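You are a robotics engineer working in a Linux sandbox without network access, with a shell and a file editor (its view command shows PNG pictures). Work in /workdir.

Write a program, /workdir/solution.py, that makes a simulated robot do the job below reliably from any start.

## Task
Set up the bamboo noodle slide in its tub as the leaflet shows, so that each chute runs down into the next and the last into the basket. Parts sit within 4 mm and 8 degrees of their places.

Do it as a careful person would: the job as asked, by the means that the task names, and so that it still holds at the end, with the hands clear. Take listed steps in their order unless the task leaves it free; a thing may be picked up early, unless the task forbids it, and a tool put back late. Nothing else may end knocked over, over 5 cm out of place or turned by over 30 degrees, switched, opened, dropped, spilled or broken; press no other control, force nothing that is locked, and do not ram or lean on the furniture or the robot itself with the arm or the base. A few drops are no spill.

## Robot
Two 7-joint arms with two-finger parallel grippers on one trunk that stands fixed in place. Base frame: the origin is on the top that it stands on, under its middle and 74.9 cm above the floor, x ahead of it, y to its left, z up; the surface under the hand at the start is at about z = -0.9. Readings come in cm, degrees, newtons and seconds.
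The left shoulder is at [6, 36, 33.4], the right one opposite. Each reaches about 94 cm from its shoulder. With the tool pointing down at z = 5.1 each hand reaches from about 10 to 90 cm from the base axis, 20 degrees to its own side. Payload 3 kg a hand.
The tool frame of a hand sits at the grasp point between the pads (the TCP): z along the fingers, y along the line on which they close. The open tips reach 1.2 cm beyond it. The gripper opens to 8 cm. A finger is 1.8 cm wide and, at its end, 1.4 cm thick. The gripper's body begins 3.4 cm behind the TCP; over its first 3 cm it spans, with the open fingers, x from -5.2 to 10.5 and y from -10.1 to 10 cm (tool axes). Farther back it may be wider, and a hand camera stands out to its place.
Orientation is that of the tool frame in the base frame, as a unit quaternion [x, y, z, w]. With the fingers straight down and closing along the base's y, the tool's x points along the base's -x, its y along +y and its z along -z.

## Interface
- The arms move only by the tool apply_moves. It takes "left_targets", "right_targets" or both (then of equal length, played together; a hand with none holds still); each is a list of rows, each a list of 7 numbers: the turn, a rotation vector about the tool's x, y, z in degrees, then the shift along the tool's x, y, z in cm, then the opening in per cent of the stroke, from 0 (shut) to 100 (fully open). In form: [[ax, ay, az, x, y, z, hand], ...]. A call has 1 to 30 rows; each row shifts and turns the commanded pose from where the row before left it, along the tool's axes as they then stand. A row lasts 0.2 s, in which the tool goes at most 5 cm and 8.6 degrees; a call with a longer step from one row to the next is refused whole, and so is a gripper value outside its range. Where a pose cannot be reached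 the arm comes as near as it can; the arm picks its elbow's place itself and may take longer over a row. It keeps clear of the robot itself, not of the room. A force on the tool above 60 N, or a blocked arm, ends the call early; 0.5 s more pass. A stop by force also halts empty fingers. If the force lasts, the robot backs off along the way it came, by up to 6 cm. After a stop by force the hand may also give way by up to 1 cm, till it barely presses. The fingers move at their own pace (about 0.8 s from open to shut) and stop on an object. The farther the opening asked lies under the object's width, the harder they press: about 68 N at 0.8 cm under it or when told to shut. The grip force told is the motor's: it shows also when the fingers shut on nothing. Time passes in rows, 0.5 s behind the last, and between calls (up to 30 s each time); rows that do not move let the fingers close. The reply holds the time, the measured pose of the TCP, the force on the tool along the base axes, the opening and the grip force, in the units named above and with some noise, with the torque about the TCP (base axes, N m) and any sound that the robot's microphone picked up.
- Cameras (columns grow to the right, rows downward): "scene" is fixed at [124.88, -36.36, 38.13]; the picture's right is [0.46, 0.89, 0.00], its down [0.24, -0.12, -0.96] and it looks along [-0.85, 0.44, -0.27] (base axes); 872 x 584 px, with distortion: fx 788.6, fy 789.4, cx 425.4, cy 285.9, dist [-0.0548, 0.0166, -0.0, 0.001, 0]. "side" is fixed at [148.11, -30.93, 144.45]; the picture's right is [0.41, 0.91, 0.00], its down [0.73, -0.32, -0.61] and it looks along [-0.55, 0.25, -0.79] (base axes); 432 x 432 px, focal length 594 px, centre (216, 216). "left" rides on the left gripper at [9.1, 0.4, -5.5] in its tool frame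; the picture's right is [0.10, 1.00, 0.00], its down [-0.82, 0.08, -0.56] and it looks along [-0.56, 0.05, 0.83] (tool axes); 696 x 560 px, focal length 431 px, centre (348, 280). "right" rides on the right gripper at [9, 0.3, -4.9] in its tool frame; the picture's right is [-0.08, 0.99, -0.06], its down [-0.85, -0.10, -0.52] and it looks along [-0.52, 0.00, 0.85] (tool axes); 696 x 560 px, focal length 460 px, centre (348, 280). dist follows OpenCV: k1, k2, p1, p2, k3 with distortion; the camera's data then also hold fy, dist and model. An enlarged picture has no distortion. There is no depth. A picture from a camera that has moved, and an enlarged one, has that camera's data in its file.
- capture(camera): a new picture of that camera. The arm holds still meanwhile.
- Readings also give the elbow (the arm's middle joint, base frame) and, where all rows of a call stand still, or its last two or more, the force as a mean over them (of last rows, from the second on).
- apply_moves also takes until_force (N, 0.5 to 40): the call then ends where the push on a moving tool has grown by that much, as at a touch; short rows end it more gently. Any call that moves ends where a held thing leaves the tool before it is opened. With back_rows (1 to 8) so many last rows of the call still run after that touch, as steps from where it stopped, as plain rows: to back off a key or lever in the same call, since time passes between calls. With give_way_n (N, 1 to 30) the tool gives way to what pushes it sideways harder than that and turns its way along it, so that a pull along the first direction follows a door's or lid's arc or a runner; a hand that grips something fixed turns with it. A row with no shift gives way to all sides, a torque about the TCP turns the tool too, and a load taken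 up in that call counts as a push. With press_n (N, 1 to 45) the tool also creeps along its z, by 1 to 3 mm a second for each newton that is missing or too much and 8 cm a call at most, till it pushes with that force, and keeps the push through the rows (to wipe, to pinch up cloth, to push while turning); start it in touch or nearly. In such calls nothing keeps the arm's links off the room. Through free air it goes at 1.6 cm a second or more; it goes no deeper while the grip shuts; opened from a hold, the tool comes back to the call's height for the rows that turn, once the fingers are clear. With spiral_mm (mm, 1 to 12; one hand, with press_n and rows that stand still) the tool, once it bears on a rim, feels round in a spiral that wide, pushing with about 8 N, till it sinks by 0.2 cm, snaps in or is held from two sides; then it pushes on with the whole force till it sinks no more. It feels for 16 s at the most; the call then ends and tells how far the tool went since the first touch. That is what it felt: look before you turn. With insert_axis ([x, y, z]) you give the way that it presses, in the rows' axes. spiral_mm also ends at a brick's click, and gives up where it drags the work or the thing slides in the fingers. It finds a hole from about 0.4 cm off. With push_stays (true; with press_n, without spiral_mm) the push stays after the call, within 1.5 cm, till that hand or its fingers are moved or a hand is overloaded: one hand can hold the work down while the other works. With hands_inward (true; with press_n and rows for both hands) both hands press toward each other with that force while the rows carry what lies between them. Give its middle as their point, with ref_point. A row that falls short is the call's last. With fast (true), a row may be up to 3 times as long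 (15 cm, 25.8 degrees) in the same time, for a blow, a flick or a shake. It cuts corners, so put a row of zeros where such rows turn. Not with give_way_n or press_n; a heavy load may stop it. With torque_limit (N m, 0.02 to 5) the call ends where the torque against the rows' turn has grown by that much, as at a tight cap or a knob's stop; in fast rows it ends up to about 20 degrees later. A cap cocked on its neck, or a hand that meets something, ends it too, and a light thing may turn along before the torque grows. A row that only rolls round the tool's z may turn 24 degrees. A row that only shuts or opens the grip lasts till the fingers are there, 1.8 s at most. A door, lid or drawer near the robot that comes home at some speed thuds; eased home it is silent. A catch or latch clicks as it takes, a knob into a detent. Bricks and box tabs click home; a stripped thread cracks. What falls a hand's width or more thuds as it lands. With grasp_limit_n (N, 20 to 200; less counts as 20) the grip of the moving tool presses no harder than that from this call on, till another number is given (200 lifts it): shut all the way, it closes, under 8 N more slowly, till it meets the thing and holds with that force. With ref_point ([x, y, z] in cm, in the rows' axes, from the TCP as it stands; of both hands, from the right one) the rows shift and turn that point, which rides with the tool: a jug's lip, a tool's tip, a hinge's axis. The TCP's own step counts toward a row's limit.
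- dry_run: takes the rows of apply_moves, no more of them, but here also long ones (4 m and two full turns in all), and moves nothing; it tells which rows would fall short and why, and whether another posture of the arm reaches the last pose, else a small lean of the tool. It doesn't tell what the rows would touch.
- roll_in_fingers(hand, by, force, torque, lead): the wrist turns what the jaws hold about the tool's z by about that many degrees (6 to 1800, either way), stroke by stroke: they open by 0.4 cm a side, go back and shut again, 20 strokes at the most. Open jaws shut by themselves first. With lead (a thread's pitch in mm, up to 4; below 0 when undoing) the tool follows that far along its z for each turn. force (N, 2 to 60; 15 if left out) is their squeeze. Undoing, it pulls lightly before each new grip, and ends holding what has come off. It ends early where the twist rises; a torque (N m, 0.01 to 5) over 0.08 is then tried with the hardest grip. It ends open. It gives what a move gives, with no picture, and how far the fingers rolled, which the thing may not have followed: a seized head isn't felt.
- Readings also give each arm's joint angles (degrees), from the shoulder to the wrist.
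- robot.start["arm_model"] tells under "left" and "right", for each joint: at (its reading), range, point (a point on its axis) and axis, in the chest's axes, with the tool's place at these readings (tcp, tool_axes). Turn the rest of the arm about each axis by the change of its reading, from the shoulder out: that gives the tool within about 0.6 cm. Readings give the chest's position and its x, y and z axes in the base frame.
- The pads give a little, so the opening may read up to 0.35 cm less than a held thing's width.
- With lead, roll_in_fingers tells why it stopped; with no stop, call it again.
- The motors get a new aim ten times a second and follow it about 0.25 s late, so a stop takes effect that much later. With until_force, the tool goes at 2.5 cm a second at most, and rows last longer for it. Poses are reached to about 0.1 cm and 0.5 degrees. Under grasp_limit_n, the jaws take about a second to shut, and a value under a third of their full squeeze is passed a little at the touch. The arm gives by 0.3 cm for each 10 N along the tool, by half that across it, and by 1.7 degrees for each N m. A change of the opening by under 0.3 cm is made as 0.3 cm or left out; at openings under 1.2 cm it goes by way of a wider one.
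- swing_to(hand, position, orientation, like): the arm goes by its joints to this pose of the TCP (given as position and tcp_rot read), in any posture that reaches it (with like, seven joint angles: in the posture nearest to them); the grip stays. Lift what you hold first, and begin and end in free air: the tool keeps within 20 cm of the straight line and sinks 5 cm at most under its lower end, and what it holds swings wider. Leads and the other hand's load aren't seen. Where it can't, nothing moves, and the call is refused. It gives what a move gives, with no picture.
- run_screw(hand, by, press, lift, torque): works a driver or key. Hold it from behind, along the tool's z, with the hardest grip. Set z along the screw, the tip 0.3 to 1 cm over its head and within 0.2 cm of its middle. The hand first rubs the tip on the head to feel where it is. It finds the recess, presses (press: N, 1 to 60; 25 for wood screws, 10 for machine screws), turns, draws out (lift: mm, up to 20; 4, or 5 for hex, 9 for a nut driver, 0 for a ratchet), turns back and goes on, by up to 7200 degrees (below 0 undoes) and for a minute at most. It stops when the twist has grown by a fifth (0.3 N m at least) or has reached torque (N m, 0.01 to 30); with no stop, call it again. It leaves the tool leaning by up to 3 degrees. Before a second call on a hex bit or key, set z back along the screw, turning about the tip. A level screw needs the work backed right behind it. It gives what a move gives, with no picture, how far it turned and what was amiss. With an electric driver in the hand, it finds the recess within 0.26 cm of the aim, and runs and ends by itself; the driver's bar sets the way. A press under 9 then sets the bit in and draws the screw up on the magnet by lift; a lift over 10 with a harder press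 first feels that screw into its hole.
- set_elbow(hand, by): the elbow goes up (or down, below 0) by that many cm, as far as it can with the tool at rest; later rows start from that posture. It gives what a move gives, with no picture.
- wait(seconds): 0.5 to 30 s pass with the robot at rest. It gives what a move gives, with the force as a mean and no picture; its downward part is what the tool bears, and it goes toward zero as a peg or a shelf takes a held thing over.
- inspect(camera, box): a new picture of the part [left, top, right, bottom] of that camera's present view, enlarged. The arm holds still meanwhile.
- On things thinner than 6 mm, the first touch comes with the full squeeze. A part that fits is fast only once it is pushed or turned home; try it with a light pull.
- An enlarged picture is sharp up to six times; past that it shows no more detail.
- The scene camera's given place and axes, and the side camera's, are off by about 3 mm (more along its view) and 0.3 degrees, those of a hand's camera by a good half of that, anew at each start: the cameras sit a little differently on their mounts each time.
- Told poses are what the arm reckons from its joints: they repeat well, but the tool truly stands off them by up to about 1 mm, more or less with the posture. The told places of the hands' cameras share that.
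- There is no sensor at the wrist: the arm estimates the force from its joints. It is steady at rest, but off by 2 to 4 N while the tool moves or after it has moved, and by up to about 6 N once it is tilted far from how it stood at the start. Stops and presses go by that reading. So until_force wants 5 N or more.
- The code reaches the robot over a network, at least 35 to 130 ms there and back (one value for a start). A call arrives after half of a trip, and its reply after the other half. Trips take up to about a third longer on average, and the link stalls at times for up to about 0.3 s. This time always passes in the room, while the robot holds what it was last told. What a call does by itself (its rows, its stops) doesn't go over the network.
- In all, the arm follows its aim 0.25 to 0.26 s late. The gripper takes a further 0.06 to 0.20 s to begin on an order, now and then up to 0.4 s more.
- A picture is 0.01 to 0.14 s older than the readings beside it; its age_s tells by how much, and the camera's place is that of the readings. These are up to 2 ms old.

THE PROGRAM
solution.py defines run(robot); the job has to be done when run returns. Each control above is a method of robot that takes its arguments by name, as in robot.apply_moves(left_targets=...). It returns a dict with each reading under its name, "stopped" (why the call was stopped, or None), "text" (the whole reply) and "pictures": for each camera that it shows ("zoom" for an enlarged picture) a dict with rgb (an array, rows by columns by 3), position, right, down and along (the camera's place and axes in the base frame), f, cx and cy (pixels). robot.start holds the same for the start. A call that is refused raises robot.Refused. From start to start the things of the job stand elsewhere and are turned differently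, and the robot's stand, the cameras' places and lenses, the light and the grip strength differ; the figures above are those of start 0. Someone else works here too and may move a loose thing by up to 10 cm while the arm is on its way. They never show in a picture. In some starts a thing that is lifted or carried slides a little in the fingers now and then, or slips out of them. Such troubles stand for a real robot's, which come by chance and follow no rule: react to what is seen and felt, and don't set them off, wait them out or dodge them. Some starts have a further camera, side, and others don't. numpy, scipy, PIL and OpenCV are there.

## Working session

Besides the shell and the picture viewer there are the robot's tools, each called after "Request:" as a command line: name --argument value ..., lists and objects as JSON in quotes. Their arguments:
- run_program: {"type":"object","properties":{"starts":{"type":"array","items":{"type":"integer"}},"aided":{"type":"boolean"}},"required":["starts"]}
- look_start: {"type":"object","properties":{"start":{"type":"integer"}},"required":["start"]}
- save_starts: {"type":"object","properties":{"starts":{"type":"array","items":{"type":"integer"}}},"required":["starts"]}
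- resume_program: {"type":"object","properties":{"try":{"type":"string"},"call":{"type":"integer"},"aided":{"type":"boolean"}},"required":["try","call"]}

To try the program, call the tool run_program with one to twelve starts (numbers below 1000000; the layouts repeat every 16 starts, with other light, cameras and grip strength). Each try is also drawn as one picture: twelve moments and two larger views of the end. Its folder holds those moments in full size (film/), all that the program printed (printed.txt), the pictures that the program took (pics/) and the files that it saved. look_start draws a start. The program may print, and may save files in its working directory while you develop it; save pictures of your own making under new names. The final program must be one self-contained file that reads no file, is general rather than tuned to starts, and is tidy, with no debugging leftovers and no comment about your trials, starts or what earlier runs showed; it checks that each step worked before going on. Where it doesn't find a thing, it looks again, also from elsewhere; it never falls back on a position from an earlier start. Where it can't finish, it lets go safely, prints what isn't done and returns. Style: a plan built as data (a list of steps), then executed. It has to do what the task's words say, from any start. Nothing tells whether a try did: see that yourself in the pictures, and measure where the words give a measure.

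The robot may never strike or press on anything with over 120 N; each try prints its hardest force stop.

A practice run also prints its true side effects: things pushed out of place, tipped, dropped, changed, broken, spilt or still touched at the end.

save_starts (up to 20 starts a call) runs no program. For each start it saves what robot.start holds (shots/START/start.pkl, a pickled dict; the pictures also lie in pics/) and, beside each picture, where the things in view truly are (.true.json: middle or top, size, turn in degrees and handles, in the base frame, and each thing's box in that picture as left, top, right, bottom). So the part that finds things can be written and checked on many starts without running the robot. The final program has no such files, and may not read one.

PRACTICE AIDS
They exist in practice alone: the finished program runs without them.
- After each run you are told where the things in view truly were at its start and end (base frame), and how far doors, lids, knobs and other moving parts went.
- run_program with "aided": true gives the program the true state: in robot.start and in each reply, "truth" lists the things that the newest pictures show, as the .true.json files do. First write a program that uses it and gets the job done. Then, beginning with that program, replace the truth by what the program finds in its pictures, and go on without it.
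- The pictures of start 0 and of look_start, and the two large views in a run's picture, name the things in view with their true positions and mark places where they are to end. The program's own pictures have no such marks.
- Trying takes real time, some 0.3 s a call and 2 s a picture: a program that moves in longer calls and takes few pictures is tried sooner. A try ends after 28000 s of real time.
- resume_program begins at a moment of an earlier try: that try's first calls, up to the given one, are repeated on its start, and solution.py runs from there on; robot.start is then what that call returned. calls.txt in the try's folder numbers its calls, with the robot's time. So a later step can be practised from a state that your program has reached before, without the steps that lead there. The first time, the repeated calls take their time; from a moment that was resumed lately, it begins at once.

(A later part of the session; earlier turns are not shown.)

```bash
cd /workdir && wc -l src/*.py && cat src/60_scene.py
```

```text
   97 src/00_head.py
  156 src/10_mesh.py
   89 src/20_parts.py
  250 src/30_fit.py
  185 src/40_search.py
  350 src/50_motion.py
   73 src/55_grips.py
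  209 src/60_scene.py
  384 src/70_task.py
 1793 total
# ---------------------------------------------------------------- what the robot knows of the table

# Where the left hand's camera looks (x, y), and the tool's yaw and pitch for it; the right hand mirrors this.
OVERVIEW = [(50, -5, -45, 12), (48, 3, 45, 28), (48, 12, 125, 10),
            (52, 34, 120, 14), (44, 40, 45, 30), (46, 36, -45, 14)]
OUTSKIRTS = [(26, 52, -45, 5), (32, 56, 45, 15), (64, 52, 45, 25),
             (68, 30, -45, 15), (68, 5, 45, 25), (32, 22, 125, 5)]


class Scene:
    def __init__(self, robot):
        self.robot = robot
        self.hands = [Hand(robot, name) for name in ("left", "right")]
        self.camera = Camera("scene")
        self.tub = self.leaflet = self.trim = None
        self.parts = []     # all but the one in a hand
        self.seated = {}    # the part that sits in the place of each step that is done
        self.boards = []
        self.alarms = []    # where things stood that seemed to have moved
        self.effort = 0.0   # the highest cost of a transfer that is considered at present

    @property
    def things(self):
        return [thing for thing in (self.tub, self.leaflet, *self.parts) if thing]

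    @property
    def slide(self):
        return [self.tub, *self.seated.values()]

    def obstacles(self, hand, without=None):
        other, = (each for each in self.hands if each is not hand)
        things = [*self.things, *self.boards, hand.stand, other.stand, *other.body()]
        return Obstacles([thing for thing in things if thing is not without], self.tub.T[2, 3] if self.tub else 0.0)

    def park(self, hand):
        if apart(hand.aim, hand.home)[0] > 1:
            hand.travel(hand.home, self.obstacles(hand))
            hand.straighten()

    def view(self, picture, holder=None):
        """The picture of a hand's camera, or else of the scene camera."""
        blinds = [thing for hand in self.hands for thing in hand.body(hand is holder, girth=10)]
        if holder:
            return View(picture, holder.camera, blinds, holder.arm.slopes(holder.joints, picture["position"]))
        return View(picture, self.camera, blinds)

    def hand_view(self, hand):
        return self.view(self.robot.capture(camera=hand.name)["pictures"][hand.name], hand)

    def far_views(self, middle, radius):
        """The scene camera's enlarged picture of a ball, if it shows some of it."""
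        whole = View(self.robot.start["pictures"]["scene"], self.camera)
        pixel, depth = whole.project(middle)
        box = np.clip(pixel + np.outer([-1, 1], [1, 0.8]) * radius * whole.f / depth, 0, whole.extent).astype(int)
        if np.min(box[1] - box[0]) < 40:
            return []
        return [self.view(self.robot.inspect(camera="scene", box=box.ravel().tolist())["pictures"]["zoom"])]

    def look_around(self, places):
        views = []
        for hand in self.hands:
            obstacles, hand.opening = self.obstacles(hand), 2.0
            for x, y, yaw, pitch in places:
                target = np.array([x, y * hand.side + 4, 2.0])
                tool = hand.view_pose(target, 52, hand.arm.easy_yaw(target) + yaw * hand.side, pitch)
                if poses := hand.route(tool, obstacles):
                    hand.follow(poses)
                    views.append(self.hand_view(hand))
            self.park(hand)
        return views

    def calibrate(self, things, views, reaches):
        """Fits the errors of all cameras along with the poses and the size of these things."""
        cameras = [self.camera] + [hand.camera for hand in self.hands]
        fit(things, views, self.things, reaches, cameras, rigid=False, resize=True)
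        self.trim = self.camera.errors

    def aim_scene_camera(self, things, far):
        """Finds which way the scene camera points, since that can be farther off than a fit reaches."""
        def match(errors):
            self.camera.errors = errors
            return sum(np.sum(trace.search(0.3).clear * np.exp(-(trace.off / 0.25) ** 2)) for trace in found)

        found = [trace for thing in things for trace in traces(thing, far, things)]
        turns = itertools.product(np.radians(np.linspace(-1.8, 1.8, 29)), repeat=2)
        self.camera.errors = max((np.r_[tilt, pan, np.zeros(11)] for tilt, pan in turns), key=match)

    def find_fixtures(self, close, far):
        """Finds the tub and the leaflet. The first time, they serve to calibrate the cameras and their colours."""
        tub = find_tub(close, self.tub, self.parts)
        if not self.tub:
            self.calibrate([tub], close, COARSE + FINE)
        leaflet = find_leaflet(close, self.leaflet, tub, self.parts)
        if min(judge(tub, close, self.parts), leaflet.score) < LIKELY:
            return False
        if not self.tub:
            self.aim_scene_camera([tub, leaflet], far)
            self.calibrate([tub], close + far, FINE)
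            balance_white(leaflet, close + far)
            self.tub = tub
        self.move_slide(tub.T)
        self.leaflet = leaflet
        return True

    def move_slide(self, T):
        change = T @ inverse(self.tub.T)
        for thing in self.slide:
            thing.T = change @ thing.T

    def in_tub(self, part, margin=0.0):
        return np.all(np.abs(self.tub.inward(part.middle)[:2]) - margin < TUB)

    def inland(self, points):
        """How far the points are inside the outline of all that stands on the table, where the table is sure to be."""
        sides = ConvexHull(np.concatenate([thing.corners[:, :2] for thing in self.things + self.boards])).equations
        return -np.max(points[..., :2] @ sides[:, :2].T + sides[:, 2], axis=-1)

    def still_seated(self, views):
        """The seated parts that are seen to sit as they were left, and the posts that such chutes hide."""
        kept = {}
        for step, part in reversed(self.seated.items()):
            seen, others = part.at(part.T), [thing for thing in self.things if thing is not part]
            if any(upper.post == part.kind for upper in kept) or \
                    refit(seen, views, others) > LIKELY and misfit(seen, [part.T]) < 1:
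                kept[step] = part
        return list(kept.values())

    def survey(self, plan):
        """Finds everything afresh with both hands' cameras, looking farther out if something is missing."""
        for hand in self.hands:
            self.park(hand)
        close = []
        for places in (OVERVIEW, OUTSKIRTS):
            close += self.look_around(places)
            far = self.far_views(np.array([45, 4, 8]), 62)
            if found := self.find_fixtures(close, far):
                hints, known = self.parts, self.still_seated(close + far)
                self.parts = find_parts(close, far, self.tub, self.leaflet, known, hints)
                if not hints:
                    self.aim_scene_camera(self.things, far)
                    self.calibrate([self.tub, *self.parts], close + far, COARSE[1:] + FINE)
                if len(self.boards) < 2:
                    self.boards = find_boards(close, self.tub.T[2, 3], self.parts)
                self.take_stock(plan)
                debug("survey", self, close + far, self.things)  # DEBUG
                if len(self.parts) == KIT.total():
                    return
        if not found:
            raise Trouble("the tub and the leaflet are not to be seen")

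    def take_stock(self, plan):
        """Works out which steps are done. A part that was seated before gets the whole tolerance."""
        before, self.seated = self.seated, {}
        for step in plan:
            for part in self.parts:
                if part.kind == step.kind and misfit(part, step.seats(self, part)) < (1.0 if step in before else 0.8):
                    self.seated[step] = part

    def check_unmoved(self, things, views, blinds=(), share=0.45):
        """Raises Trouble if a thing is in plain view but not in its place, unless it was found there again before."""
        for thing in things:
            others = [other for other in (*self.things, *blinds) if other is not thing]
            clear = [trace.view for trace in traces(thing, views, others) if trace.share > share]
            if clear and all(np.linalg.norm(thing.middle - place) > 0.6 for place in self.alarms):
                found = best_fit(copies([thing]), clear, others, (0.4,) + FINE)
                print(f"      unmoved {thing.kind} {found.score:.2f}", end="\n" if thing is things[-1] else "")  # DEBUG
                if found.score < 0.33:
                    debug("moved", self, views, [found])  # DEBUG
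                    self.alarms.append(thing.middle)
                    raise Trouble(f"the {thing.name} is no longer where it was")

    def measure_slide(self, views, part):
        """Finds the tub again, which shifts easily, and trims the scene camera to agree with the hand's."""
        self.camera.errors, others = self.trim, [part, self.leaflet, *self.parts]
        stay, *aside = jogged(self.tub)
        fit([stay], views, others, (0.4,) + FINE)
        best = best_fit(aside, views, others, COARSE + FINE[2:])
        if best.score > judge(stay, views, others) + 0.04 and abs(best.T - stay.T)[2, 3] < 0.2:
            print("      tub jumps", (best.T - self.tub.T)[:3, 3], best.score, stay.score)  # DEBUG
            self.move_slide(best.T)
        fit(self.slide, views, others, (0.4,) + FINE, [self.camera])
        self.check_unmoved([self.tub], views, [part])

    def look_closely(self, hand, part, guesses=()):
        """Measures a part from the hand and from afar. In the tub, the slide is measured in the same pictures."""
        views = [self.hand_view(hand)]
        if self.in_tub(part):
            views += self.far_views((part.middle + self.tub.middle) / 2 + UP, 22)
            self.measure_slide(views, part)
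        else:
            views += self.far_views(part.middle, 19)
        refit(part, views, self.things, guesses, tenon_shows=not hand.load)
        if part.kind == "chute" and part.tilt > 8 and not hand.load:
            turn_to_wall(part, views, [thing for thing in self.things if thing is not part])
        debug("close", self, views, [part] + [t for t in self.slide if t is not part])  # DEBUG
        if judge(part, views, self.things) < LIKELY:
            raise Trouble(f"the {part.name} is not where it should be")
        return views


def misfit(part, seats):
    """How far the part is from the nearest of the seats, as a share of the 4 mm and 8 degrees allowed.

    The turn of a round part doesn't count: a post that is down on its square peg can't be turned wrongly.
    """
    seats = [seat if part.kind == "chute" else twisted_like(seat, part.T) for seat in seats]
    return min((np.max(np.divide(apart(part.T, seat), (0.4, 8.0))) for seat in seats), default=np.inf)
```

```bash
cd /workdir && cat src/70_task.py
```

```text
# ---------------------------------------------------------------- moving a part

GRIP_FORCE = 45
USUAL_STRAIN = 1.5
EASY, HARD = 3.5, 14.0      # costs of a transfer: that of its grip, and the strain at both ends beyond the usual
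# How a part is offered to its peg: as the peg is seen, then turned a little, then round about there.
NUDGES = [turn("z", yaw) for yaw in (0, 0, 4, -4, 8, -8, 13, -13)] + [shift(*way) for way in circle(0.22, 0, 5)]


@dataclass
class Transfer:
    part: Thing
    start: np.ndarray
    hand: Hand
    number: int     # of the grip, among those of the part
    grip: Grip


def transfers(scene, jobs, seating, limit, each_once=False):
    """Yields the ways to do one of the jobs (a part, its pose, the poses it may go to), the easiest first."""
    queue, order, done, obstacles = [], itertools.count(), set(), functools.cache(scene.obstacles)
    for job, (part, start, goals) in enumerate(jobs):
        ups = np.reshape(goals, (-1, 4, 4))[:, 2]
        for number, grip in enumerate(grips(part.at(start))):
            if (grip.firm or not seating) and start[2] @ grip.T[:, 2] < -0.4 and np.any(ups @ grip.T[:, 2] < -0.4):
                queue += [(grip.cost, next(order), job, [[start], goals], Transfer(part, start, hand, number, grip))
                          for hand in scene.hands]
    heapq.heapify(queue)
    while queue and queue[0][0] < limit:
        cost, _, job, ends, way = heapq.heappop(queue)
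        if each_once and job in done:
            continue
        if ends:
            around = obstacles(way.hand, way.part)
            strain = min(way.hand.strain(T @ way.grip.T, way.grip.opening, around) for T in ends[0])
            heapq.heappush(queue, (cost + strain - USUAL_STRAIN, next(order), job, ends[1:], way))
        else:
            way.cost = cost + 3  # DEBUG
            done.add(job)
            yield way


def handy_poses(scene, jobs, seating=False):
    """Yields the starting poses of those jobs that can be done, the easiest first."""
    return (way.start for way in transfers(scene, jobs, seating, EASY if seating else scene.effort, each_once=True))


def lifting(part, poses):
    """The jobs of lifting the part from each of these poses."""
    return [(part, T, [T, HOVER @ T]) for T in poses]


def standing_up(part, poses):
    """The jobs of standing the part up where it would lie in each of these poses."""
    return [(part, T, [righted(part.at(T), SELF_RIGHTING.get(part.kind, 0)).T]) for T in poses]


def within_grasp(scene, part):
    return any(transfers(scene, lifting(part, [part.T]), False, scene.effort))


def reach_for(scene, hand, part, tool, onward=()):
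    """Brings the hand in front of this pose at the part and looks at both closely. Returns whether there was a way."""
    poses = hand.route(tool @ APPROACH, scene.obstacles(hand), [*line(tool @ APPROACH, tool), *onward])
    if poses:
        hand.follow(poses)
        views = scene.look_closely(hand, part)
        scene.check_unmoved(scene.things, views[:1] + scene.far_views(scene.tub.middle, 55))
    return bool(poses)


def pick_up(scene, hand, part, grip):
    tool = part.T @ grip.T
    hand.settle(tool @ APPROACH, (0, 0, 0))
    if hand.feel_to(tool, force=10):
        raise Trouble(f"the hand met something on its way to the {part.name}")
    if grip.firm:
        scene.check_unmoved([part], [scene.hand_view(hand)] + scene.far_views(part.middle, 15), share=0)
    hand.set_fingers(0, grasp_limit_n=GRIP_FORCE)
    print("   gripped", hand.width, round(grip.width, 2), "miss", (hand.tool - tool)[:3, 3].round(2))  # DEBUG
    if hand.width < 0.1 or abs(hand.width - grip.width) > 0.5:
        hand.set_fingers(grip.opening)
        raise Trouble(f"the fingers missed the {part.name}")
    hand.load, hand.grip = part.at(inverse(hand.tool) @ part.T), grip
    scene.parts.remove(part)
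    scene.seated = {step: seated for step, seated in scene.seated.items() if seated is not part}
    hand.follow(line(hand.aim, shift(z=3) @ hand.aim, 0.6))


def carry_to(scene, hand, goals):
    """Carries the load to just above the easiest of the goals, and returns that goal."""
    obstacles, held, goals = scene.obstacles(hand), inverse(hand.load.T), np.reshape(goals, (-1, 4, 4))
    strains = [hand.strain(tool, hand.grip.opening, obstacles) + np.dot(apart(tool, hand.aim), (1 / 25, 1 / 100))
               for tool in goals @ held]
    for k in np.argsort(strains)[:10]:
        tool = goals[k] @ held
        if strains[k] < np.inf and (poses := hand.route(HOVER @ tool, obstacles, [tool] + line(tool, tool @ APPROACH))):
            print("   carry strain %.1f" % strains[k], "rows", len(poses), "top %.0f" % max(T[2, 3] for T in poses))  # DEBUG
            hand.follow(poses + poses[-1:])
            return goals[k]
    raise Trouble(f"there is no free way for the {hand.load.name}")


def measure_load(scene, hand):
    """Sees how the load sits in the fingers, in which it may have slid or swung. Returns it as it is in the room."""
    if not hand.holding:
        raise Trouble(f"the {hand.load.name} has slipped out")
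    part = hand.carried
    slips = [shift(z=1), turn("y", 9), turn("y", -9)]
    scene.look_closely(hand, part, [hand.tool @ slip @ hand.load.T for slip in slips])
    D = inverse(hand.tool) @ part.T @ inverse(hand.load.T)  # DEBUG
    print("      in hand moved", D[:3, 3].round(2), np.degrees(spin_of(D)).round(1))  # DEBUG
    hand.load.T = inverse(hand.tool) @ part.T
    return part


def lower(hand, tool):
    """Lowers the load by feel. If it sticks when it is already over its peg, it gets a firmer push."""
    hand.settle(HOVER @ tool, hand.load.T[:3, 3])
    if hand.feel_to(shift(z=-0.15) @ tool, 0.25, 6) and 0.25 < (hand.tool - tool)[2, 3] < 1.1 * hand.load.size:
        print("   sticks at", (hand.tool - tool)[2, 3])  # DEBUG
        hand.feel_to(shift(z=(tool - hand.aim)[2, 3] - 0.5) @ hand.aim, 0.2, 16)


def set_down(scene, hand, places):
    """Lowers the load into one of the places (tub's frame), lets go once it is seen to sit there, and looks again."""
    place = inverse(scene.tub.T) @ carry_to(scene, hand, scene.tub.T @ places)
    for nudge in NUDGES:
        part, goal = measure_load(scene, hand), scene.tub.T @ place
        print("   at", (part.T - goal)[:3, 3].round(2), "deg %.1f" % apart(part.T, goal)[1])  # DEBUG
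        if misfit(part, [goal]) < 0.9:
            break
        if part.T[2, 3] < goal[2, 3] + 1.7:
            hand.follow(line(hand.aim, shift(z=(HOVER @ goal - part.T)[2, 3]) @ hand.aim, 0.6))
        if np.greater(apart(HOVER @ goal @ inverse(hand.load.T), hand.aim), (1.2, 8.0)).any():
            place = inverse(scene.tub.T) @ carry_to(scene, hand, scene.tub.T @ places)
        else:
            lower(hand, goal @ nudge @ inverse(hand.load.T))
            print("   touched", (hand.tool @ hand.load.T - goal)[:3, 3].round(2), hand.reply[hand.name + "_ft_force"])  # DEBUG
    else:
        raise Trouble(f"the {part.name} doesn't go down into its place")
    part = let_go(scene, hand)
    scene.look_closely(hand, part, [righted(part, tilt).T for tilt in (0, min(part.tilt, 76))])
    print("   left at", (part.T - scene.tub.T @ place)[:3, 3].round(2), "deg %.1f" % apart(part.T, goal)[1])  # DEBUG


def let_go(scene, hand):
    scene.parts.append(hand.carried)
    hand.load = None
    hand.set_fingers(hand.grip.opening)
    hand.follow(line(hand.aim, hand.aim @ APPROACH, 1.0))
    return scene.parts[-1]


def free_poses(scene, part, attitudes):
    """Poses in which the part can rest on a board or on the table between the things, with room all round."""
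    table = scene.tub.T[2, 3]
    points = np.concatenate([thing.cloud for thing in scene.things + scene.boards if thing is not part])
    points, heights = points[:, :2], points[:, 2] - table
    anything, raised = cKDTree(points), cKDTree(points[heights > BOARD + 0.1])
    steps = cKDTree(points[(heights > 0.1) & (np.abs(heights - BOARD) > 0.1)])
    grid = FIRST_CELL + np.argwhere(np.ones(CELLS)[::5, ::5]) * 5 * CELL
    inside, room = scene.inland(grid), steps.query(grid)[0]
    for fallen in (other for other in scene.parts if other is not part and other.tilt > 30):
        room = np.minimum(room, np.linalg.norm(grid - fallen.middle[:2], axis=1) - 16)
    merit = np.minimum(room, 11) + np.minimum(inside, 15) / 3 - np.linalg.norm(grid - part.middle[:2], axis=1) / 15
    grid, poses = grid[np.argsort(-merit)][(np.minimum(inside, room) > 4)[np.argsort(-merit)]], []
    for _ in range(min(8, len(grid))):
        spot, grid = grid[0], grid[np.argsort(np.linalg.norm(grid - grid[0], axis=1) < 10, kind="stable")]
        floor, taken = (table + BOARD, raised) if anything.query(spot)[0] < 1 else (table, anything)
        laid = [resting(part.at(turn("z", yaw) @ T), *spot, floor) for T in attitudes for yaw in range(0, 360, 30)]
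        poses += [thing.T for thing in laid if taken.query(thing.cloud[::5, :2])[0].min() > 2]
    return [T for T in poses if part not in scene.parts or np.greater(apart(T, part.T), (5, 40)).any()]


def stopovers(scene, part, seats):
    """Yields lists of poses to set a part down in for a new grip: upright, else as near to that as can be."""
    upright = free_poses(scene, part, [righted(part, min(part.tilt, SELF_RIGHTING.get(part.kind, 0))).T])
    if part.kind == "chute":
        yield list(handy_poses(scene, [(part, T, seats) for T in upright], seating=True))
    yield upright
    lying = list(handy_poses(scene, standing_up(part, free_poses(scene, part, on_its_side(part)))))
    yield lying[:len(lying) // 2]
    yield lying[len(lying) // 2:]
    yield free_poses(scene, part, HALF_TURNED.get(part.kind, []) if part.tilt > 115 else [])


def move(scene, parts, goals, seating):
    """Takes the easiest of the parts to one of the goals. Returns whether there was a way to try it."""
    places = [inverse(scene.tub.T) @ goal for goal in goals]
    ways = transfers(scene, [(part, part.T, goals) for part in parts], seating, np.inf if seating else scene.effort)
    for way in itertools.islice(ways, 25):
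        hand, part = way.hand, way.part
        planned, hand.opening = part.T @ way.grip.T, way.grip.opening
        print("   reach", hand.name, part.kind, part.middle.round(1), "cost %.1f" % way.cost, "grip", way.number, way.grip.T[:3, 3].round(1), "lean %.0f" % angle(planned[:3, 2], -UP), "open %.1f" % way.grip.opening, "" if seating else "STOPOVER")  # DEBUG
        if reach_for(scene, hand, part, planned):
            grip = grips(part)[way.number]
            change = np.max(np.divide(apart(part.T @ grip.T, planned), (2.5, 15.0)))
            strain = hand.strain(part.T @ grip.T, grip.opening, scene.obstacles(hand, part))
            if change < (1.0 if strain < np.inf else 0.2):    # else the closer look calls for a new plan
                pick_up(scene, hand, part, grip)
                set_down(scene, hand, places)
            else: print("   jumps: replanning", change)  # DEBUG
            scene.park(hand)
            return True
        print("   no route", hand.name, way.number, round(way.cost, 1))  # DEBUG
    return False


def drags(scene, part):
    """Yields a hand, its pose on top of a part that lies on its side, and a stroke toward where a grip reaches that.

    A chute is drawn lengthwise, lest it tip. A post may also roll, half as far as the fingers go; its strokes are
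    kept so short that it stays under their tips, also if these lean.
    """
    obstacles = {hand: scene.obstacles(hand, part) for hand in scene.hands}
    ends, radius = SPINES[part.kind]
    spine = np.linspace(*part.outward(ends), 7)[1:-1]
    along, spread = unit((spine[-1] - spine[0]) * [1, 1, 0]), part.cloud - part.middle
    core = part.cloud - (spread - np.outer(spread @ along, along)) / 4     # the skin may brush what it lies against
    rolling, goals = np.cross(UP, along) * (part.kind in SHOULDER), []
    for way in carry(turn("z", heading(along)), circle(1, 0, 36)):
        if rolling.any() or -0.55 < way @ part.T[:3, :3] @ PIPE[:3, 2] < 0.2:
            free = [min(each.room(core + way * far) for each in obstacles.values()) > 0.3 for far in range(1, 16)]
            goals += [shift(*way * far) @ part.T for far in range(3, 16, 3)
                      if all(free[:far]) and scene.inland(part.middle + way * far) > -5]
    tools = [tool_pose(point, yaw, pitch) @ shift(z=-radius * part.size - 1.35)
             for point in spine for yaw in range(0, 360, 12) for pitch in (0, 15, -15)]
    starts = [(hand.strain(tool, 0, obstacles[hand]), hand, tool) for hand in scene.hands for tool in tools]
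    starts = sorted((start for start in starts if start[0] < np.inf), key=lambda start: start[0])
    anyhow = [] if within_grasp(scene, part) else lifting(part, goals)
    for goal in itertools.chain(handy_poses(scene, standing_up(part, goals)), handy_poses(scene, anyhow)):
        for _, hand, tool in starts[:40]:
            way = (goal - part.T)[:3, 3]
            way /= max(1, abs(way @ rolling) / 1.3, np.linalg.norm(way) * abs(tool[:3, 2] @ rolling) / 0.8)
            half_roll = rolling * (way @ rolling) / 2
            first, last = shift(*-half_roll) @ tool, shift(*way + half_roll) @ tool
            if all(hand.strain(T, 0, obstacles[hand]) < np.inf for T in [first, *line(first, last, 1.5)]):
                yield hand, first, last
                break


def drag_clear(scene, part):
    """Draws a part that no grip reaches toward the open, under the shut fingers. Returns whether there was a way to."""
    for hand, first, last in drags(scene, part):
        before, stroke, hand.opening = part.T, last @ inverse(first), 0
        if reach_for(scene, hand, part, first, line(first, last)):
            print("   drag reach", hand.name, part.middle.round(1), "cost 0 by", stroke[:3, 3].round(1), "lean %.0f" % angle(first[:3, 2], -UP))  # DEBUG
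            if apart(part.T, before)[0] > 0.6:
                raise Trouble(f"the {part.name} has shifted")
            if hand.feel_to(shift(z=1) @ first) or not hand.feel_to(shift(z=-0.8) @ first, 0.25, 6):
                raise Trouble(f"the fingers missed the {part.name}")
            hand.follow(line(hand.aim, stroke @ hand.aim, 0.5), press_n=7, insert_axis=(-hand.aim[2, :3]).tolist())
            hand.aim = hand.tool
            hand.follow(line(hand.aim, hand.aim @ APPROACH, 1.0))
            scene.look_closely(hand, part, line(before, stroke @ before, 1.5))
            print("   dragged", (part.T - before)[:3, 3].round(1), apart(part.T, before))  # DEBUG
            if apart(part.T, before)[0] < 0.6:
                raise Trouble(f"the {part.name} doesn't slide")
            scene.park(hand)
            return True
    return False


def in_the_way(scene, part):
    """A part that keeps the hands from this one, if there is one. The slide can only be taken down from its top."""
    bare = copy.copy(scene)
    bare.parts = []
    for other in dict.fromkeys([part, *scene.slide[1:], *scene.parts]):
        bare.parts.append(other)
        if not within_grasp(bare, part):
            return [] if other is part else scene.slide[-1:] if other in scene.slide else [other]
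    return []


def advance(scene, step, parts):
    """Seats one of the parts if the step calls for it, or else gets one to stand free. Returns whether it had a way."""
    due = [part for part in parts if part.kind == step.kind and part not in scene.slide]
    seats = step.seats(scene, due[0]) if due else []
    if move(scene, due, seats, True):
        return True
    free = [part for part in parts if within_grasp(scene, part)]
    return (any(move(scene, [part], poses, False) for part in free for poses in stopovers(scene, part, seats))
            or any(drag_clear(scene, part) for part in parts if part.kind in SPINES and 55 < part.tilt < 135)
            or any(move(scene, [part], free_poses(scene, part, [part.T]), False) for part in free))


def work_on(scene, step):
    """Makes one move toward the step: with a part that fell near the tub, with its own, or with one in the way."""
    loose = [part for part in scene.parts if part not in scene.slide]
    strays = [part for part in loose if scene.in_tub(part, 12 * (part.tilt > 30))]
    own = [part for part in loose if part.kind == step.kind and part not in strays]
    for parts, scene.effort in itertools.product((strays, own), (HARD, np.inf)):
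        if advance(scene, step, parts) or any(advance(scene, step, in_the_way(scene, part)) for part in parts):
            return
    for hand in scene.hands:
        hand.mishaps.clear()
    raise Trouble("its part is out of sight or out of reach")


def withdraw(scene, hand):
    """Gets a hand clear after a mishap. What it still holds is first set down in a free spot."""
    hand.mishaps.append(hand.aim)
    if hand.load:
        hand.follow([hand.aim] * 5)    # fingers that have lost their hold shut meanwhile
    if hand.holding:
        hand.feel_to(shift(z=3) @ hand.aim)
        try:
            carry_to(scene, hand, free_poses(scene, hand.carried, [pose(), *on_its_side(hand.carried)]))
        except Trouble as trouble:
            if not hand.holding:
                raise
            print(f"The {hand.load.name} is let down where it is: {trouble}.")
        hand.feel_to(shift(z=scene.tub.T[2, 3] - hand.carried.corners[:, 2].min()) @ hand.aim, force=6)
        let_go(scene, hand)
    elif hand.opening == 0 and hand.width > 0.1:
        hand.set_fingers(hand.width + 1)
    room = functools.partial(scene.obstacles(hand).hand_room, opening=hand.width)
    dropped, hand.load = hand.load, None
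    if room(hand.aim) < 2 or hand.aim[2, 3] < (28 if dropped else 8):
        hand.feel_to(max(hand.aim @ APPROACH, shift(z=7) @ hand.aim, key=room), force=15)
    scene.park(hand)


# ---------------------------------------------------------------- the plan

@dataclass(frozen=True)
class Step:
    words: str
    kind: str           # the part
    place: tuple        # x and y in the tub
    turns: int          # in how many ways round the part may sit
    yaw: float = 0.0    # which way it points in the tub
    post: str = ""      # the post that it sits on

    def seats(self, scene, part):
        """The poses in which the part is in its place."""
        tub = scene.tub
        places = [tub.outward((*self.place, TUB_FLOOR))]
        if self.post:
            places = [post.outward(UP * SHOULDER[self.post]) for post in scene.slide if post.kind == self.post]
        yaw = heading((part if self.kind == "basket" else tub).T[:3, 0]) + self.yaw
        return [shift(*place) @ turn("z", yaw + 360 * k / self.turns) for place in places for k in range(self.turns)]


PLAN = [Step("basket into the ring", "basket", RING, 18),
        Step("tall post onto its peg", "tall", PEGS["tall"], 4),
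        Step("medium post onto its peg", "medium", PEGS["medium"], 4),
        Step("short post onto its peg", "short", PEGS["short"], 4),
        Step("chute onto the short post, running into the basket", "chute", PEGS["short"], 1, 180, "short"),
        Step("chute onto the medium post, running into the low chute", "chute", PEGS["medium"], 1, -90, "medium"),
        Step("chute onto the tall post, running into the middle chute", "chute", PEGS["tall"], 1, 0, "tall")]
SPARE_ROUNDS = 33   # for new grips and for mishaps
PATIENCE = 5        # how often the same trouble may come up with nothing achieved in between


def run(robot):
    scene, known, troubles = Scene(robot), False, Counter()
    for _ in range(len(PLAN) + SPARE_ROUNDS):
        try:
            if not known:
                for hand in scene.hands if scene.tub else ():
                    withdraw(scene, hand)
                scene.survey(PLAN)
            step = next((step for step in PLAN if step not in scene.seated), None)
            if step is None:
                scene.check_unmoved(scene.slide, scene.far_views(scene.tub.middle + 8 * UP, 24))
                print("The slide is set up.")
                return
            print(f"Next: {step.words}.")
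            work_on(scene, step)
            scene.take_stock(PLAN)
            known, troubles = True, Counter()
        except (Trouble, robot.Refused) as trouble:
            known, troubles = False, troubles + Counter([str(trouble)])
            if max(troubles.values()) >= PATIENCE:
                break
            print(f"Looking again: {trouble}.")
    for hand in scene.hands:
        try:
            withdraw(scene, hand)
        except (Trouble, robot.Refused) as trouble:
            print(f"The {hand.name} hand can't get clear: {trouble}.")
    print("Not done:", "; ".join(step.words for step in PLAN if step not in scene.seated) or "the last check")
```

```bash
cd /workdir && cat src/30_fit.py; cat dev/replay.py
```

```text
# ---------------------------------------------------------------- pictures and edge fitting

def camera_pose(picture):
    u, _, vt = np.linalg.svd(np.array([picture["right"], picture["down"], picture["along"]]).T)
    return pose(u @ vt, picture["position"])


class Camera:
    """What is learnt about a camera: how far it is off its told pose, and the gains that make white white."""

    # The usual errors: the turn (radians) and the shift of its mount, and the turns of the joints that carry it.
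    SPREAD = np.array([0.004] * 3 + [0.22] * 3 + [0.0025] * 7)

    def __init__(self, name):
        self.name, self.errors, self.gains = name, np.zeros(13), np.ones(3, np.float32)


class View:
    """One picture, with the things that block it and the way that each joint moves its camera."""

    def __init__(self, picture, camera, blinds=(), by_joints=np.zeros((7, 6))):
        self.camera, self.blinds, self.told = camera, list(blinds), camera_pose(picture)
        self.by_errors = np.r_[np.kron(np.eye(2), self.told[:3, :3].T), by_joints]
        self.f, self.centre = picture["f"], np.array([picture["cx"], picture["cy"]]) - 0.5
        self.rgb = cv2.GaussianBlur(np.asarray(picture["rgb"], np.float32), (0, 0), 0.8) * camera.gains
        self.extent = np.array(self.rgb.shape[1::-1])

    @property
    def T(self):
        return nudged(self.told, self.camera.errors @ self.by_errors, self.told[:3, 3])

    def project(self, points):
        local = carry(inverse(self.T), points)
        depth = np.maximum(local[..., 2], 0.1)
        return local[..., :2] / depth[..., None] * self.f + self.centre, depth

    def framed(self, pixels, margin=3):
        return np.all((pixels >= margin) & (pixels <= self.extent - 1 - margin), -1)

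    def sees(self, points, others=()):
        seen = self.framed(self.project(points)[0])
        for other in [*self.blinds, *others]:
            if seen.any():
                seen[seen] = ~other.hides(self.T[:3, 3], points[seen])
        return seen

    def colours(self, pixels):
        return cv2.remap(self.rgb, pixels.astype(np.float32), None, cv2.INTER_LINEAR, None, cv2.BORDER_REPLICATE)

    def skin(self, thing, others=()):
        """The colours that the picture shows on the thing, and the paints that are due there."""
        points, paints = thing.shape.skin(thing.inward(self.T[:3, 3]))
        points = thing.outward(points)
        seen = self.sees(points, others)
        u, v = self.project(points[seen])[0].round().astype(int).T
        return self.rgb[v, u], paints[seen]


def greenness(rgb):
    return np.log((rgb[..., 1] + 10) / (np.maximum(rgb[..., 0], rgb[..., 2]) + 10))


def is_green(rgb):
    return np.clip((greenness(rgb) - 0.03) / 0.08, 0, 1)


CONTRAST = np.array([[0.33, 0.34, 0.33], [-1.6, 1.6, 0.0], [0.5, 0.5, -1.0]], np.float32).T
FAINT_EDGE = 0.022


class Trace:
    """The edges of a thing that a view should show, and the search for them in the picture."""

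    def __init__(self, thing, view, others=()):
        self.thing, self.view = thing, view
        index, paints = thing.shape.outline(thing.inward(view.T[:3, 3]))
        seen = view.sees(thing.outward(thing.shape.edge_points[index]), others)
        self.index, paints = index[seen], paints[seen]
        self.share = seen.mean()
        self.dark = (paints[:, 0] == DARK) * 1.0 - (paints[:, 1] == DARK)
        self.green = ((paints[:, 0] == GREEN) * 1.0 - (paints[:, 1] == GREEN)) * (self.dark == 0)

    def search(self, reach):
        """Looks across each edge, up to reach cm away. Sets how far off it was found, and how clearly."""
        thing, view = self.thing, self.view
        self.points = thing.outward(thing.shape.edge_points[self.index])
        pixels, depth = view.project(self.points)
        ahead = view.project(self.points + 0.01 * thing.shape.edge_ways[self.index] @ thing.T[:3, :3].T)[0]
        along = unit(ahead - pixels)
        left = np.c_[along[:, 1], -along[:, 0]]
        self.pixel = depth / view.f
        span = np.maximum(reach / self.pixel, 2.0)
        stride = np.maximum(span / 24, 0.7)
        half = int(np.ceil(np.max(span / stride))) + 2
        offsets = np.arange(-half, half + 1) * stride[:, None]
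        line = pixels[:, None] + offsets[..., None] * left[:, None]
        spread = (np.clip(0.05 / self.pixel, 0.8, 3.0)[:, None] * along)[:, None]
        rgb = sum(view.colours(line + k * spread) for k in (-2, -1, 0, 1, 2)) / 5
        change = rgb[:, 2:] - rgb[:, :-2]
        level = ndimage.uniform_filter1d(rgb, 7, axis=1)[:, 1:-1] + 20
        strength = np.linalg.norm(change / level @ CONTRAST, axis=2)
        green = greenness(rgb)
        wrong = (self.dark[:, None] * change.sum(2) > 0) | (self.green[:, None] * (green[:, 2:] - green[:, :-2]) < 0)
        steep = np.linalg.norm(change @ CONTRAST, axis=2)
        before, here, after = steep[:, :-2], steep[:, 1:-1], steep[:, 2:]
        peak = (here >= before) & (here > after) & ~wrong[:, 1:-1] & view.framed(line[:, 2:-2], 1)
        vertex = (after - before) / np.maximum(4 * here - 2 * (before + after), 1e-6)
        clear = np.where(peak, strength[:, 1:-1] ** 2 / (strength[:, 1:-1] ** 2 + (2 * FAINT_EDGE) ** 2), 0)
        found = np.where(peak, offsets[:, 2:-2] + stride[:, None] * vertex, 0)
        merit = clear * strength[:, 1:-1] ** 0.3 * np.exp(-(found / span[:, None]) ** 2)
        best = np.arange(len(pixels)), merit.argmax(1)
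        self.off, self.clear, self.span = found[best] * self.pixel, clear[best], span * self.pixel
        slant = np.sum(left * (pixels - view.centre), 1) / view.f
        self.across = np.c_[left, -slant] @ view.T[:3, :3].T
        return self

    def weights(self, off):
        noise = 0.03 ** 2 + (0.5 * self.pixel) ** 2
        return self.clear / noise / (1 + (off / (0.35 * self.span)) ** 2) ** 2

    def by_pose(self, pivot):
        """How the edges move in the picture with a turn about the pivot and with a shift."""
        return np.c_[np.cross(self.points - pivot, self.across), self.across]

    def by_errors(self):
        """How they move with the errors of the camera."""
        return -self.by_pose(self.view.told[:3, 3]) @ self.view.by_errors.T

    def hits(self):
        self.search(0.12)
        return self.clear * np.exp(-self.off ** 2 / (0.07 ** 2 + self.pixel ** 2))


def traces(thing, views, others=()):
    near = [view for view in views if view.framed(view.project(thing.cloud[::5])[0]).any()]
    others = [other for other in others if other is not thing]
    return [trace for trace in (Trace(thing, view, others) for view in near) if len(trace.index) >= 12]


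def robust_step(found, slopes, stiffness, pull=0.0):
    """The least-squares step that lays the edges on those found, with little heed to strays."""
    step = np.zeros(len(stiffness))
    for soften in (3.0, 1.7, 1.0):
        normal, right = np.diag(stiffness), stiffness * pull
        for trace, slope in zip(found, slopes):
            weight = trace.weights((trace.off - slope @ step) / soften)
            normal, right = normal + slope.T @ (slope * weight[:, None]), right + slope.T @ (weight * trace.off)
        step = np.linalg.solve(normal, right)
    return step


TRUST = 30    # weight of what is known of the cameras, since neighbouring edge points err alike
COARSE = (0.9, 0.6, 0.4, 0.25, 0.15)
FINE = (0.3, 0.18, 0.1, 0.07)


def fit(things, views, others=(), reaches=FINE, cameras=(), rigid=True, resize=False):
    """Moves things onto their edges in the views, as one rigid group or each on its own. Only parts may tilt.

    The errors of the given cameras, and with resize the size of the things, are fitted along with them.
    """
    groups = [things] if rigid else [[thing] for thing in things]
    others = [*things, *(other for other in others if other not in things)]
    stiffness = np.concatenate([*([3e3 if group[0].kind in KIT else 1e10] * 2 + [1e3] + [100] * 3 for group in groups),
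                                [1e3 if resize else 1e14], *(TRUST / camera.SPREAD ** 2 for camera in cameras)])
    pull, count = np.zeros(len(stiffness)), 6 * len(groups)
    for reach in reaches:
        found = [trace for thing in things for trace in traces(thing, views, others)]
        for _ in range(2 if found else 0):
            pivots = [group[0].middle for group in groups]
            slopes = [np.hstack([*(trace.by_pose(at) * (trace.thing in group) for group, at in zip(groups, pivots)),
                                 np.sum((trace.points - trace.thing.T[:3, 3]) * trace.across, 1, keepdims=True),
                                 *(trace.by_errors() * (camera is trace.view.camera) for camera in cameras)])
                      for trace in (trace.search(reach) for trace in found)]
            step = robust_step(found, slopes, stiffness, pull)
            pull[count + 1:] -= step[count + 1:]
            for group, pivot, change in zip(groups, pivots, step[:count].reshape(-1, 6)):
                for thing in group:
                    thing.T, thing.size = nudged(thing.T, change, pivot), thing.size * (1 + step[count])
            for camera, change in zip(cameras, step[count + 1:].reshape(-1, 13)):
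                camera.errors = camera.errors + change


def judge(thing, views, others=()):
    """Sets and returns the thing's score: how well the views bear out its edges and its green, from 0 to 1."""
    found = traces(thing, views, others)
    thing.score = 0.0
    if found and max(trace.share for trace in found) > 0.2:
        colours, paints = map(np.concatenate, zip(*(trace.view.skin(thing, others) for trace in found)))
        green, plain = (is_green(colours[paints == paint]) for paint in (GREEN, PLAIN))
        few = 0.15 * len(paints) + 1
        missing, surplus = np.sum(1 - green) / (len(green) + few), plain.sum() / (len(plain) + few)
        due = 0.78 if thing.kind in SHOULDER else 1.0    # a post has edges that are too fine to show
        thing.score = np.concatenate([trace.hits() for trace in found]).mean() / due * (1 - missing) * (1 - surplus)
    return thing.score


def best_fit(guesses, views, others=(), reaches=COARSE, **options):
    for guess in guesses:
        fit([guess], views, others, reaches, **options)
    return max(guesses, key=lambda guess: judge(guess, views, others))


def turn_to_tenon(post, views, others):
    """Turns a post about its axis till its square tenon matches the views."""
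    def match(degrees):
        found = traces(Thing("tenon", TENON, top @ turn("z", degrees), post.size), views, others)
        return sum(np.sum(trace.hits() / (trace.pixel + 0.03)) for trace in found)

    others = [other for other in others if other is not post]
    top = post.T @ shift(z=SHOULDER[post.kind] * post.size)
    post.T = post.T @ turn("z", max(sorted(range(-45, 45, 5), key=abs), key=match))


def turn_to_wall(chute, views, others):
    """Turns a chute end for end if its end wall and its socket match the views better that way."""
    def match(guess):
        refit(guess, views, others)
        return sum(np.sum(trace.hits() - 0.4) for trace in traces(guess, views, others))

    chute.T = max(chute.at(chute.T), chute.at(chute.T @ PIPE @ turn("z", 180) @ inverse(PIPE)), key=match).T


def refit(part, views, others, guesses=(), tenon_shows=True):
    """Fits a part anew that may have shifted a little, above all along its length. Returns its score."""
    others, before = [other for other in others if other is not part], part.T
    length = PIPE[:3, 0] if part.kind == "chute" else UP
    guesses = [part.at(T) for T in (*guesses, *(part.T @ shift(*length * by) for by in (0, -1.4, 1.4)))]
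    part.T = best_fit([part.at(part.T), best_fit(guesses, views, others)], views, others, FINE).T
    if part.kind in SHOULDER and tenon_shows:
        turn_to_tenon(part, views, others)
        fit([part], views, others, FINE[2:])
    elif part.kind != "chute":
        part.T = twisted_like(part.T, before)
    return judge(part, views, others)


def balance_white(paper, views):
    """Sets the gains of each camera so that the paper looks white."""
    for camera in {view.camera for view in views}:
        own = [view for view in views if view.camera is camera]
        colours = np.concatenate([view.skin(paper)[0] for view in own]) + 1
        if len(colours) > 20:
            pale = colours[colours.min(1) >= np.median(colours.min(1))]
            gains = np.median(pale[:, 1:2] / pale, axis=0)
            camera.gains *= gains
            for view in own:
                view.rgb *= gains


"""replays a whole try from its pictures on the kinematic stand-in: replay.py RUN"""
exec(open('/workdir/dev/sim.py').read().split("def world")[0])
import json,re
R=sys.argv[1]; n=int(R.split('start')[-1])
F=sorted((f for f in glob.glob(f'runs/{R}/pics/*.json') if '/000_' not in f),key=lambda f:int(os.path.basename(f).split('_')[0]))
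def pic(f):
    d=json.load(open(f)); d['rgb']=cv2.imread(f[:-5]+'.png')[...,::-1].copy(); return d
class Re(Fake):
    k=0; width=0; carrying=False
    def survey_next(s): return not any(f.endswith('zoom.json') for f in F[s.k:s.k+6])
    def next(s,name):
        f=F[s.k]; assert f.endswith(name+'.json'),(f,name); s.k+=1; p=pic(f)
        if name!='zoom':
            h=next(h for h in SC.hands if h.name==name); T=camera_pose(p)@inverse(h.eye); d=apart(T,s.aim[name])
            if d[0]>1 or d[1]>3: print('   OFF',os.path.basename(f),d); s.aim[name]=h.aim=T
            j=h.arm.solve(h.joints,T,30); aim=s.aim[name]; s.put(name,T,j); s.aim[name]=aim; h.reply=dict(s.r)
        return {'pictures':{name:p}}
    def capture(s,camera): return s.next(camera)
    def inspect(s,camera,box): return s.next('zoom')
    def apply_moves(s,**k):
        r=Fake.apply_moves(s,**k)
        if 'grasp_limit_n' in k: s.carrying=True
        elif s.carrying:
            s.carrying=False
            if s.survey_next(): s.width=0; r['stopped']='slip'
        return r
rb=Re(n); _init=Scene.__init__; _pick=pick_up
def init(self,r):
    global SC; _init(self,r); SC=self
Scene.__init__=init
def pick_up(scene,hand,part,grip): rb.width=grip.width; _pick(scene,hand,part,grip)
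def debug(tag,scene,views,things):
    print(f'      [{os.path.basename(F[rb.k-1])} {tag}]',' | '.join(f"{t.kind} {t.score:.2f} {t.middle.round(2)} yaw {heading(t.T[:3, 0]):.1f} tilt {t.tilt:.1f}" for t in (things if tag!='close' else things[:1])),'cam',np.degrees(scene.camera.errors[:3]),scene.camera.errors[3:6],flush=True)
    if tag=='moved' or things[0].tilt>30: pickle.dump((views,scene.things,things),open(f'tmp/rp_{n}_{os.path.basename(F[rb.k-1])[:3]}.pkl','wb'))
run(rb)
```

```bash
cd /workdir && ls tmp/rp_3204* | head -50; cat dev/t3204b.py; ls tmp/*3204* | grep -v rp_; cat runs/032_start3204/printed.txt | head -40
```

```text
tmp/rp_3204_209.pkl
tmp/rp_3204_341.pkl
tmp/rp_3204_493.pkl
tmp/rp_3204_500.pkl
tmp/rp_3204_507.pkl
tmp/rp_3204_515.pkl
tmp/rp_3204_522.pkl
tmp/rp_3204_529.pkl
tmp/rp_3204_537.pkl
tmp/rp_3204_544.pkl
tmp/rp_3204_551.pkl
tmp/rp_3204_558.pkl
tmp/rp_3204_566.pkl
tmp/rp_3204_573.pkl
tmp/rp_3204_580.pkl
tmp/rp_3204_587.pkl
tmp/rp_3204_595.pkl
tmp/rp_3204_602.pkl
tmp/rp_3204_609.pkl
tmp/rp_3204_616.pkl
tmp/rp_3204_624.pkl
tmp/rp_3204_631.pkl
tmp/rp_3204_638.pkl
tmp/rp_3204_645.pkl
tmp/rp_3204_653.pkl
tmp/rp_3204_660.pkl
tmp/rp_3204_667.pkl
tmp/rp_3204_674.pkl
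tmp/rp_3204_682.pkl
tmp/rp_3204_689.pkl
tmp/rp_3204_696.pkl
tmp/rp_3204_703.pkl
exec(open('/workdir/dev/lr.py').read())
run='032_start3204'
sc,n=scene_of(run); S=surveys(run); print([len(s) for s in S])
def go(k):
    views=[view_of(sc,f) for f in S[k]]; close,far=views[:-1],views[-1:]
    sc.park=lambda h:None; todo=[close,[]]; sc.look_around=lambda p:todo.pop(0); sc.far_views=lambda *a:far
    sc.survey(PLAN)
if not os.path.exists('tmp/s3204.pkl'):
    go(0)
    for st in PLAN[:5]:
        p=max((p for p in sc.parts if p.kind==st.kind and p not in sc.slide),key=lambda p:p.middle[0]); p.T=st.seats(sc,p)[0]; sc.seated[st]=p
    go(len(S)-1)
    pickle.dump(([(t.kind,t.T,t.size) for t in sc.things],[(c.errors,c.gains) for c in [sc.camera]+[h.camera for h in sc.hands]]),open('tmp/s3204.pkl','wb'))
th,cams=pickle.load(open('tmp/s3204.pkl','rb')); sc.tub,sc.leaflet,*sc.parts=[Thing(k,SHAPES[k],T,s) for k,T,s in th]
for c,(e,g) in zip([sc.camera]+[h.camera for h in sc.hands],cams): c.errors,c.gains=e,g
sc.take_stock(PLAN); st=PLAN[5]
p=min((p for p in sc.parts if p.kind==st.kind and p not in sc.slide),key=lambda p:p.tilt); p.T=st.seats(sc,p)[0]; sc.seated[st]=p
p,=[p for p in sc.parts if p not in sc.slide]; print(p.middle,heading(p.T[:3,0]),p.tilt)
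o=[t for t in sc.things if t is not p]; ims=[]

F=files(run); h=sc.hands[0]
L=[i for i,f in enumerate(F) if f.endswith('left.json') and int(os.path.basename(f).split('_')[0])>480]
for i in L[:9]+L[-3:]:
    V=[view_of(sc,F[i])]; V.append(sc.view(pic(F[i+1])))
    sc.hand_view=lambda h:V[0]; sc.far_views=lambda *a:V[1:]
    if np.linalg.norm(h.tool[:3,3]-p.middle)>18: continue
    try: sc.look_closely(h,p)
    except Trouble as e: print(e)
    print(os.path.basename(F[i]),h.tool[:3,3],'->',p.middle,'yaw %.1f tilt %.1f'%(heading(p.T[:3,0]),p.tilt),'%.2f'%p.score,[len(t.index) for t in traces(p,V,o)])
tmp/s3204.pkl
Next: basket into the ring.
Next: tall post onto its peg.
Next: medium post onto its peg.
Looking again: stopped in row 12 (left hand): the held thing left the tool; the commanded pose is now the measured one.
Next: medium post onto its peg.
Next: medium post onto its peg.
Next: short post onto its peg.
Next: chute onto the short post, running into the basket.
Next: chute onto the medium post, running into the low chute.
Looking again: the short post is no longer where it was.
Next: chute onto the medium post, running into the low chute.
Looking again: stopped in row 25 (left hand): the held thing left the tool; the commanded pose is now the measured one.
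Next: chute onto the medium post, running into the low chute.
Next: chute onto the tall post, running into the middle chute.
Next: chute onto the tall post, running into the middle chute.
Next: chute onto the tall post, running into the middle chute.
Next: chute onto the tall post, running into the middle chute.
Next: chute onto the tall post, running into the middle chute.
Next: chute onto the tall post, running into the middle chute.
Next: chute onto the tall post, running into the middle chute.
Next: chute onto the tall post, running into the middle chute.
Next: chute onto the tall post, running into the middle chute.
Next: chute onto the tall post, running into the middle chute.
Next: chute onto the tall post, running into the middle chute.
Next: chute onto the tall post, running into the middle chute.
Next: chute onto the tall post, running into the middle chute.
Next: chute onto the tall post, running into the middle chute.
Next: chute onto the tall post, running into the middle chute.
Next: chute onto the tall post, running into the middle chute.
Next: chute onto the tall post, running into the middle chute.
Next: chute onto the tall post, running into the middle chute.
Next: chute onto the tall post, running into the middle chute.
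Next: chute onto the tall post, running into the middle chute.
Next: chute onto the tall post, running into the middle chute.
Next: chute onto the tall post, running into the middle chute.
Next: chute onto the tall post, running into the middle chute.
Next: chute onto the tall post, running into the middle chute.
Next: chute onto the tall post, running into the middle chute.
Next: chute onto the tall post, running into the middle chute.
Next: chute onto the tall post, running into the middle chute.
```

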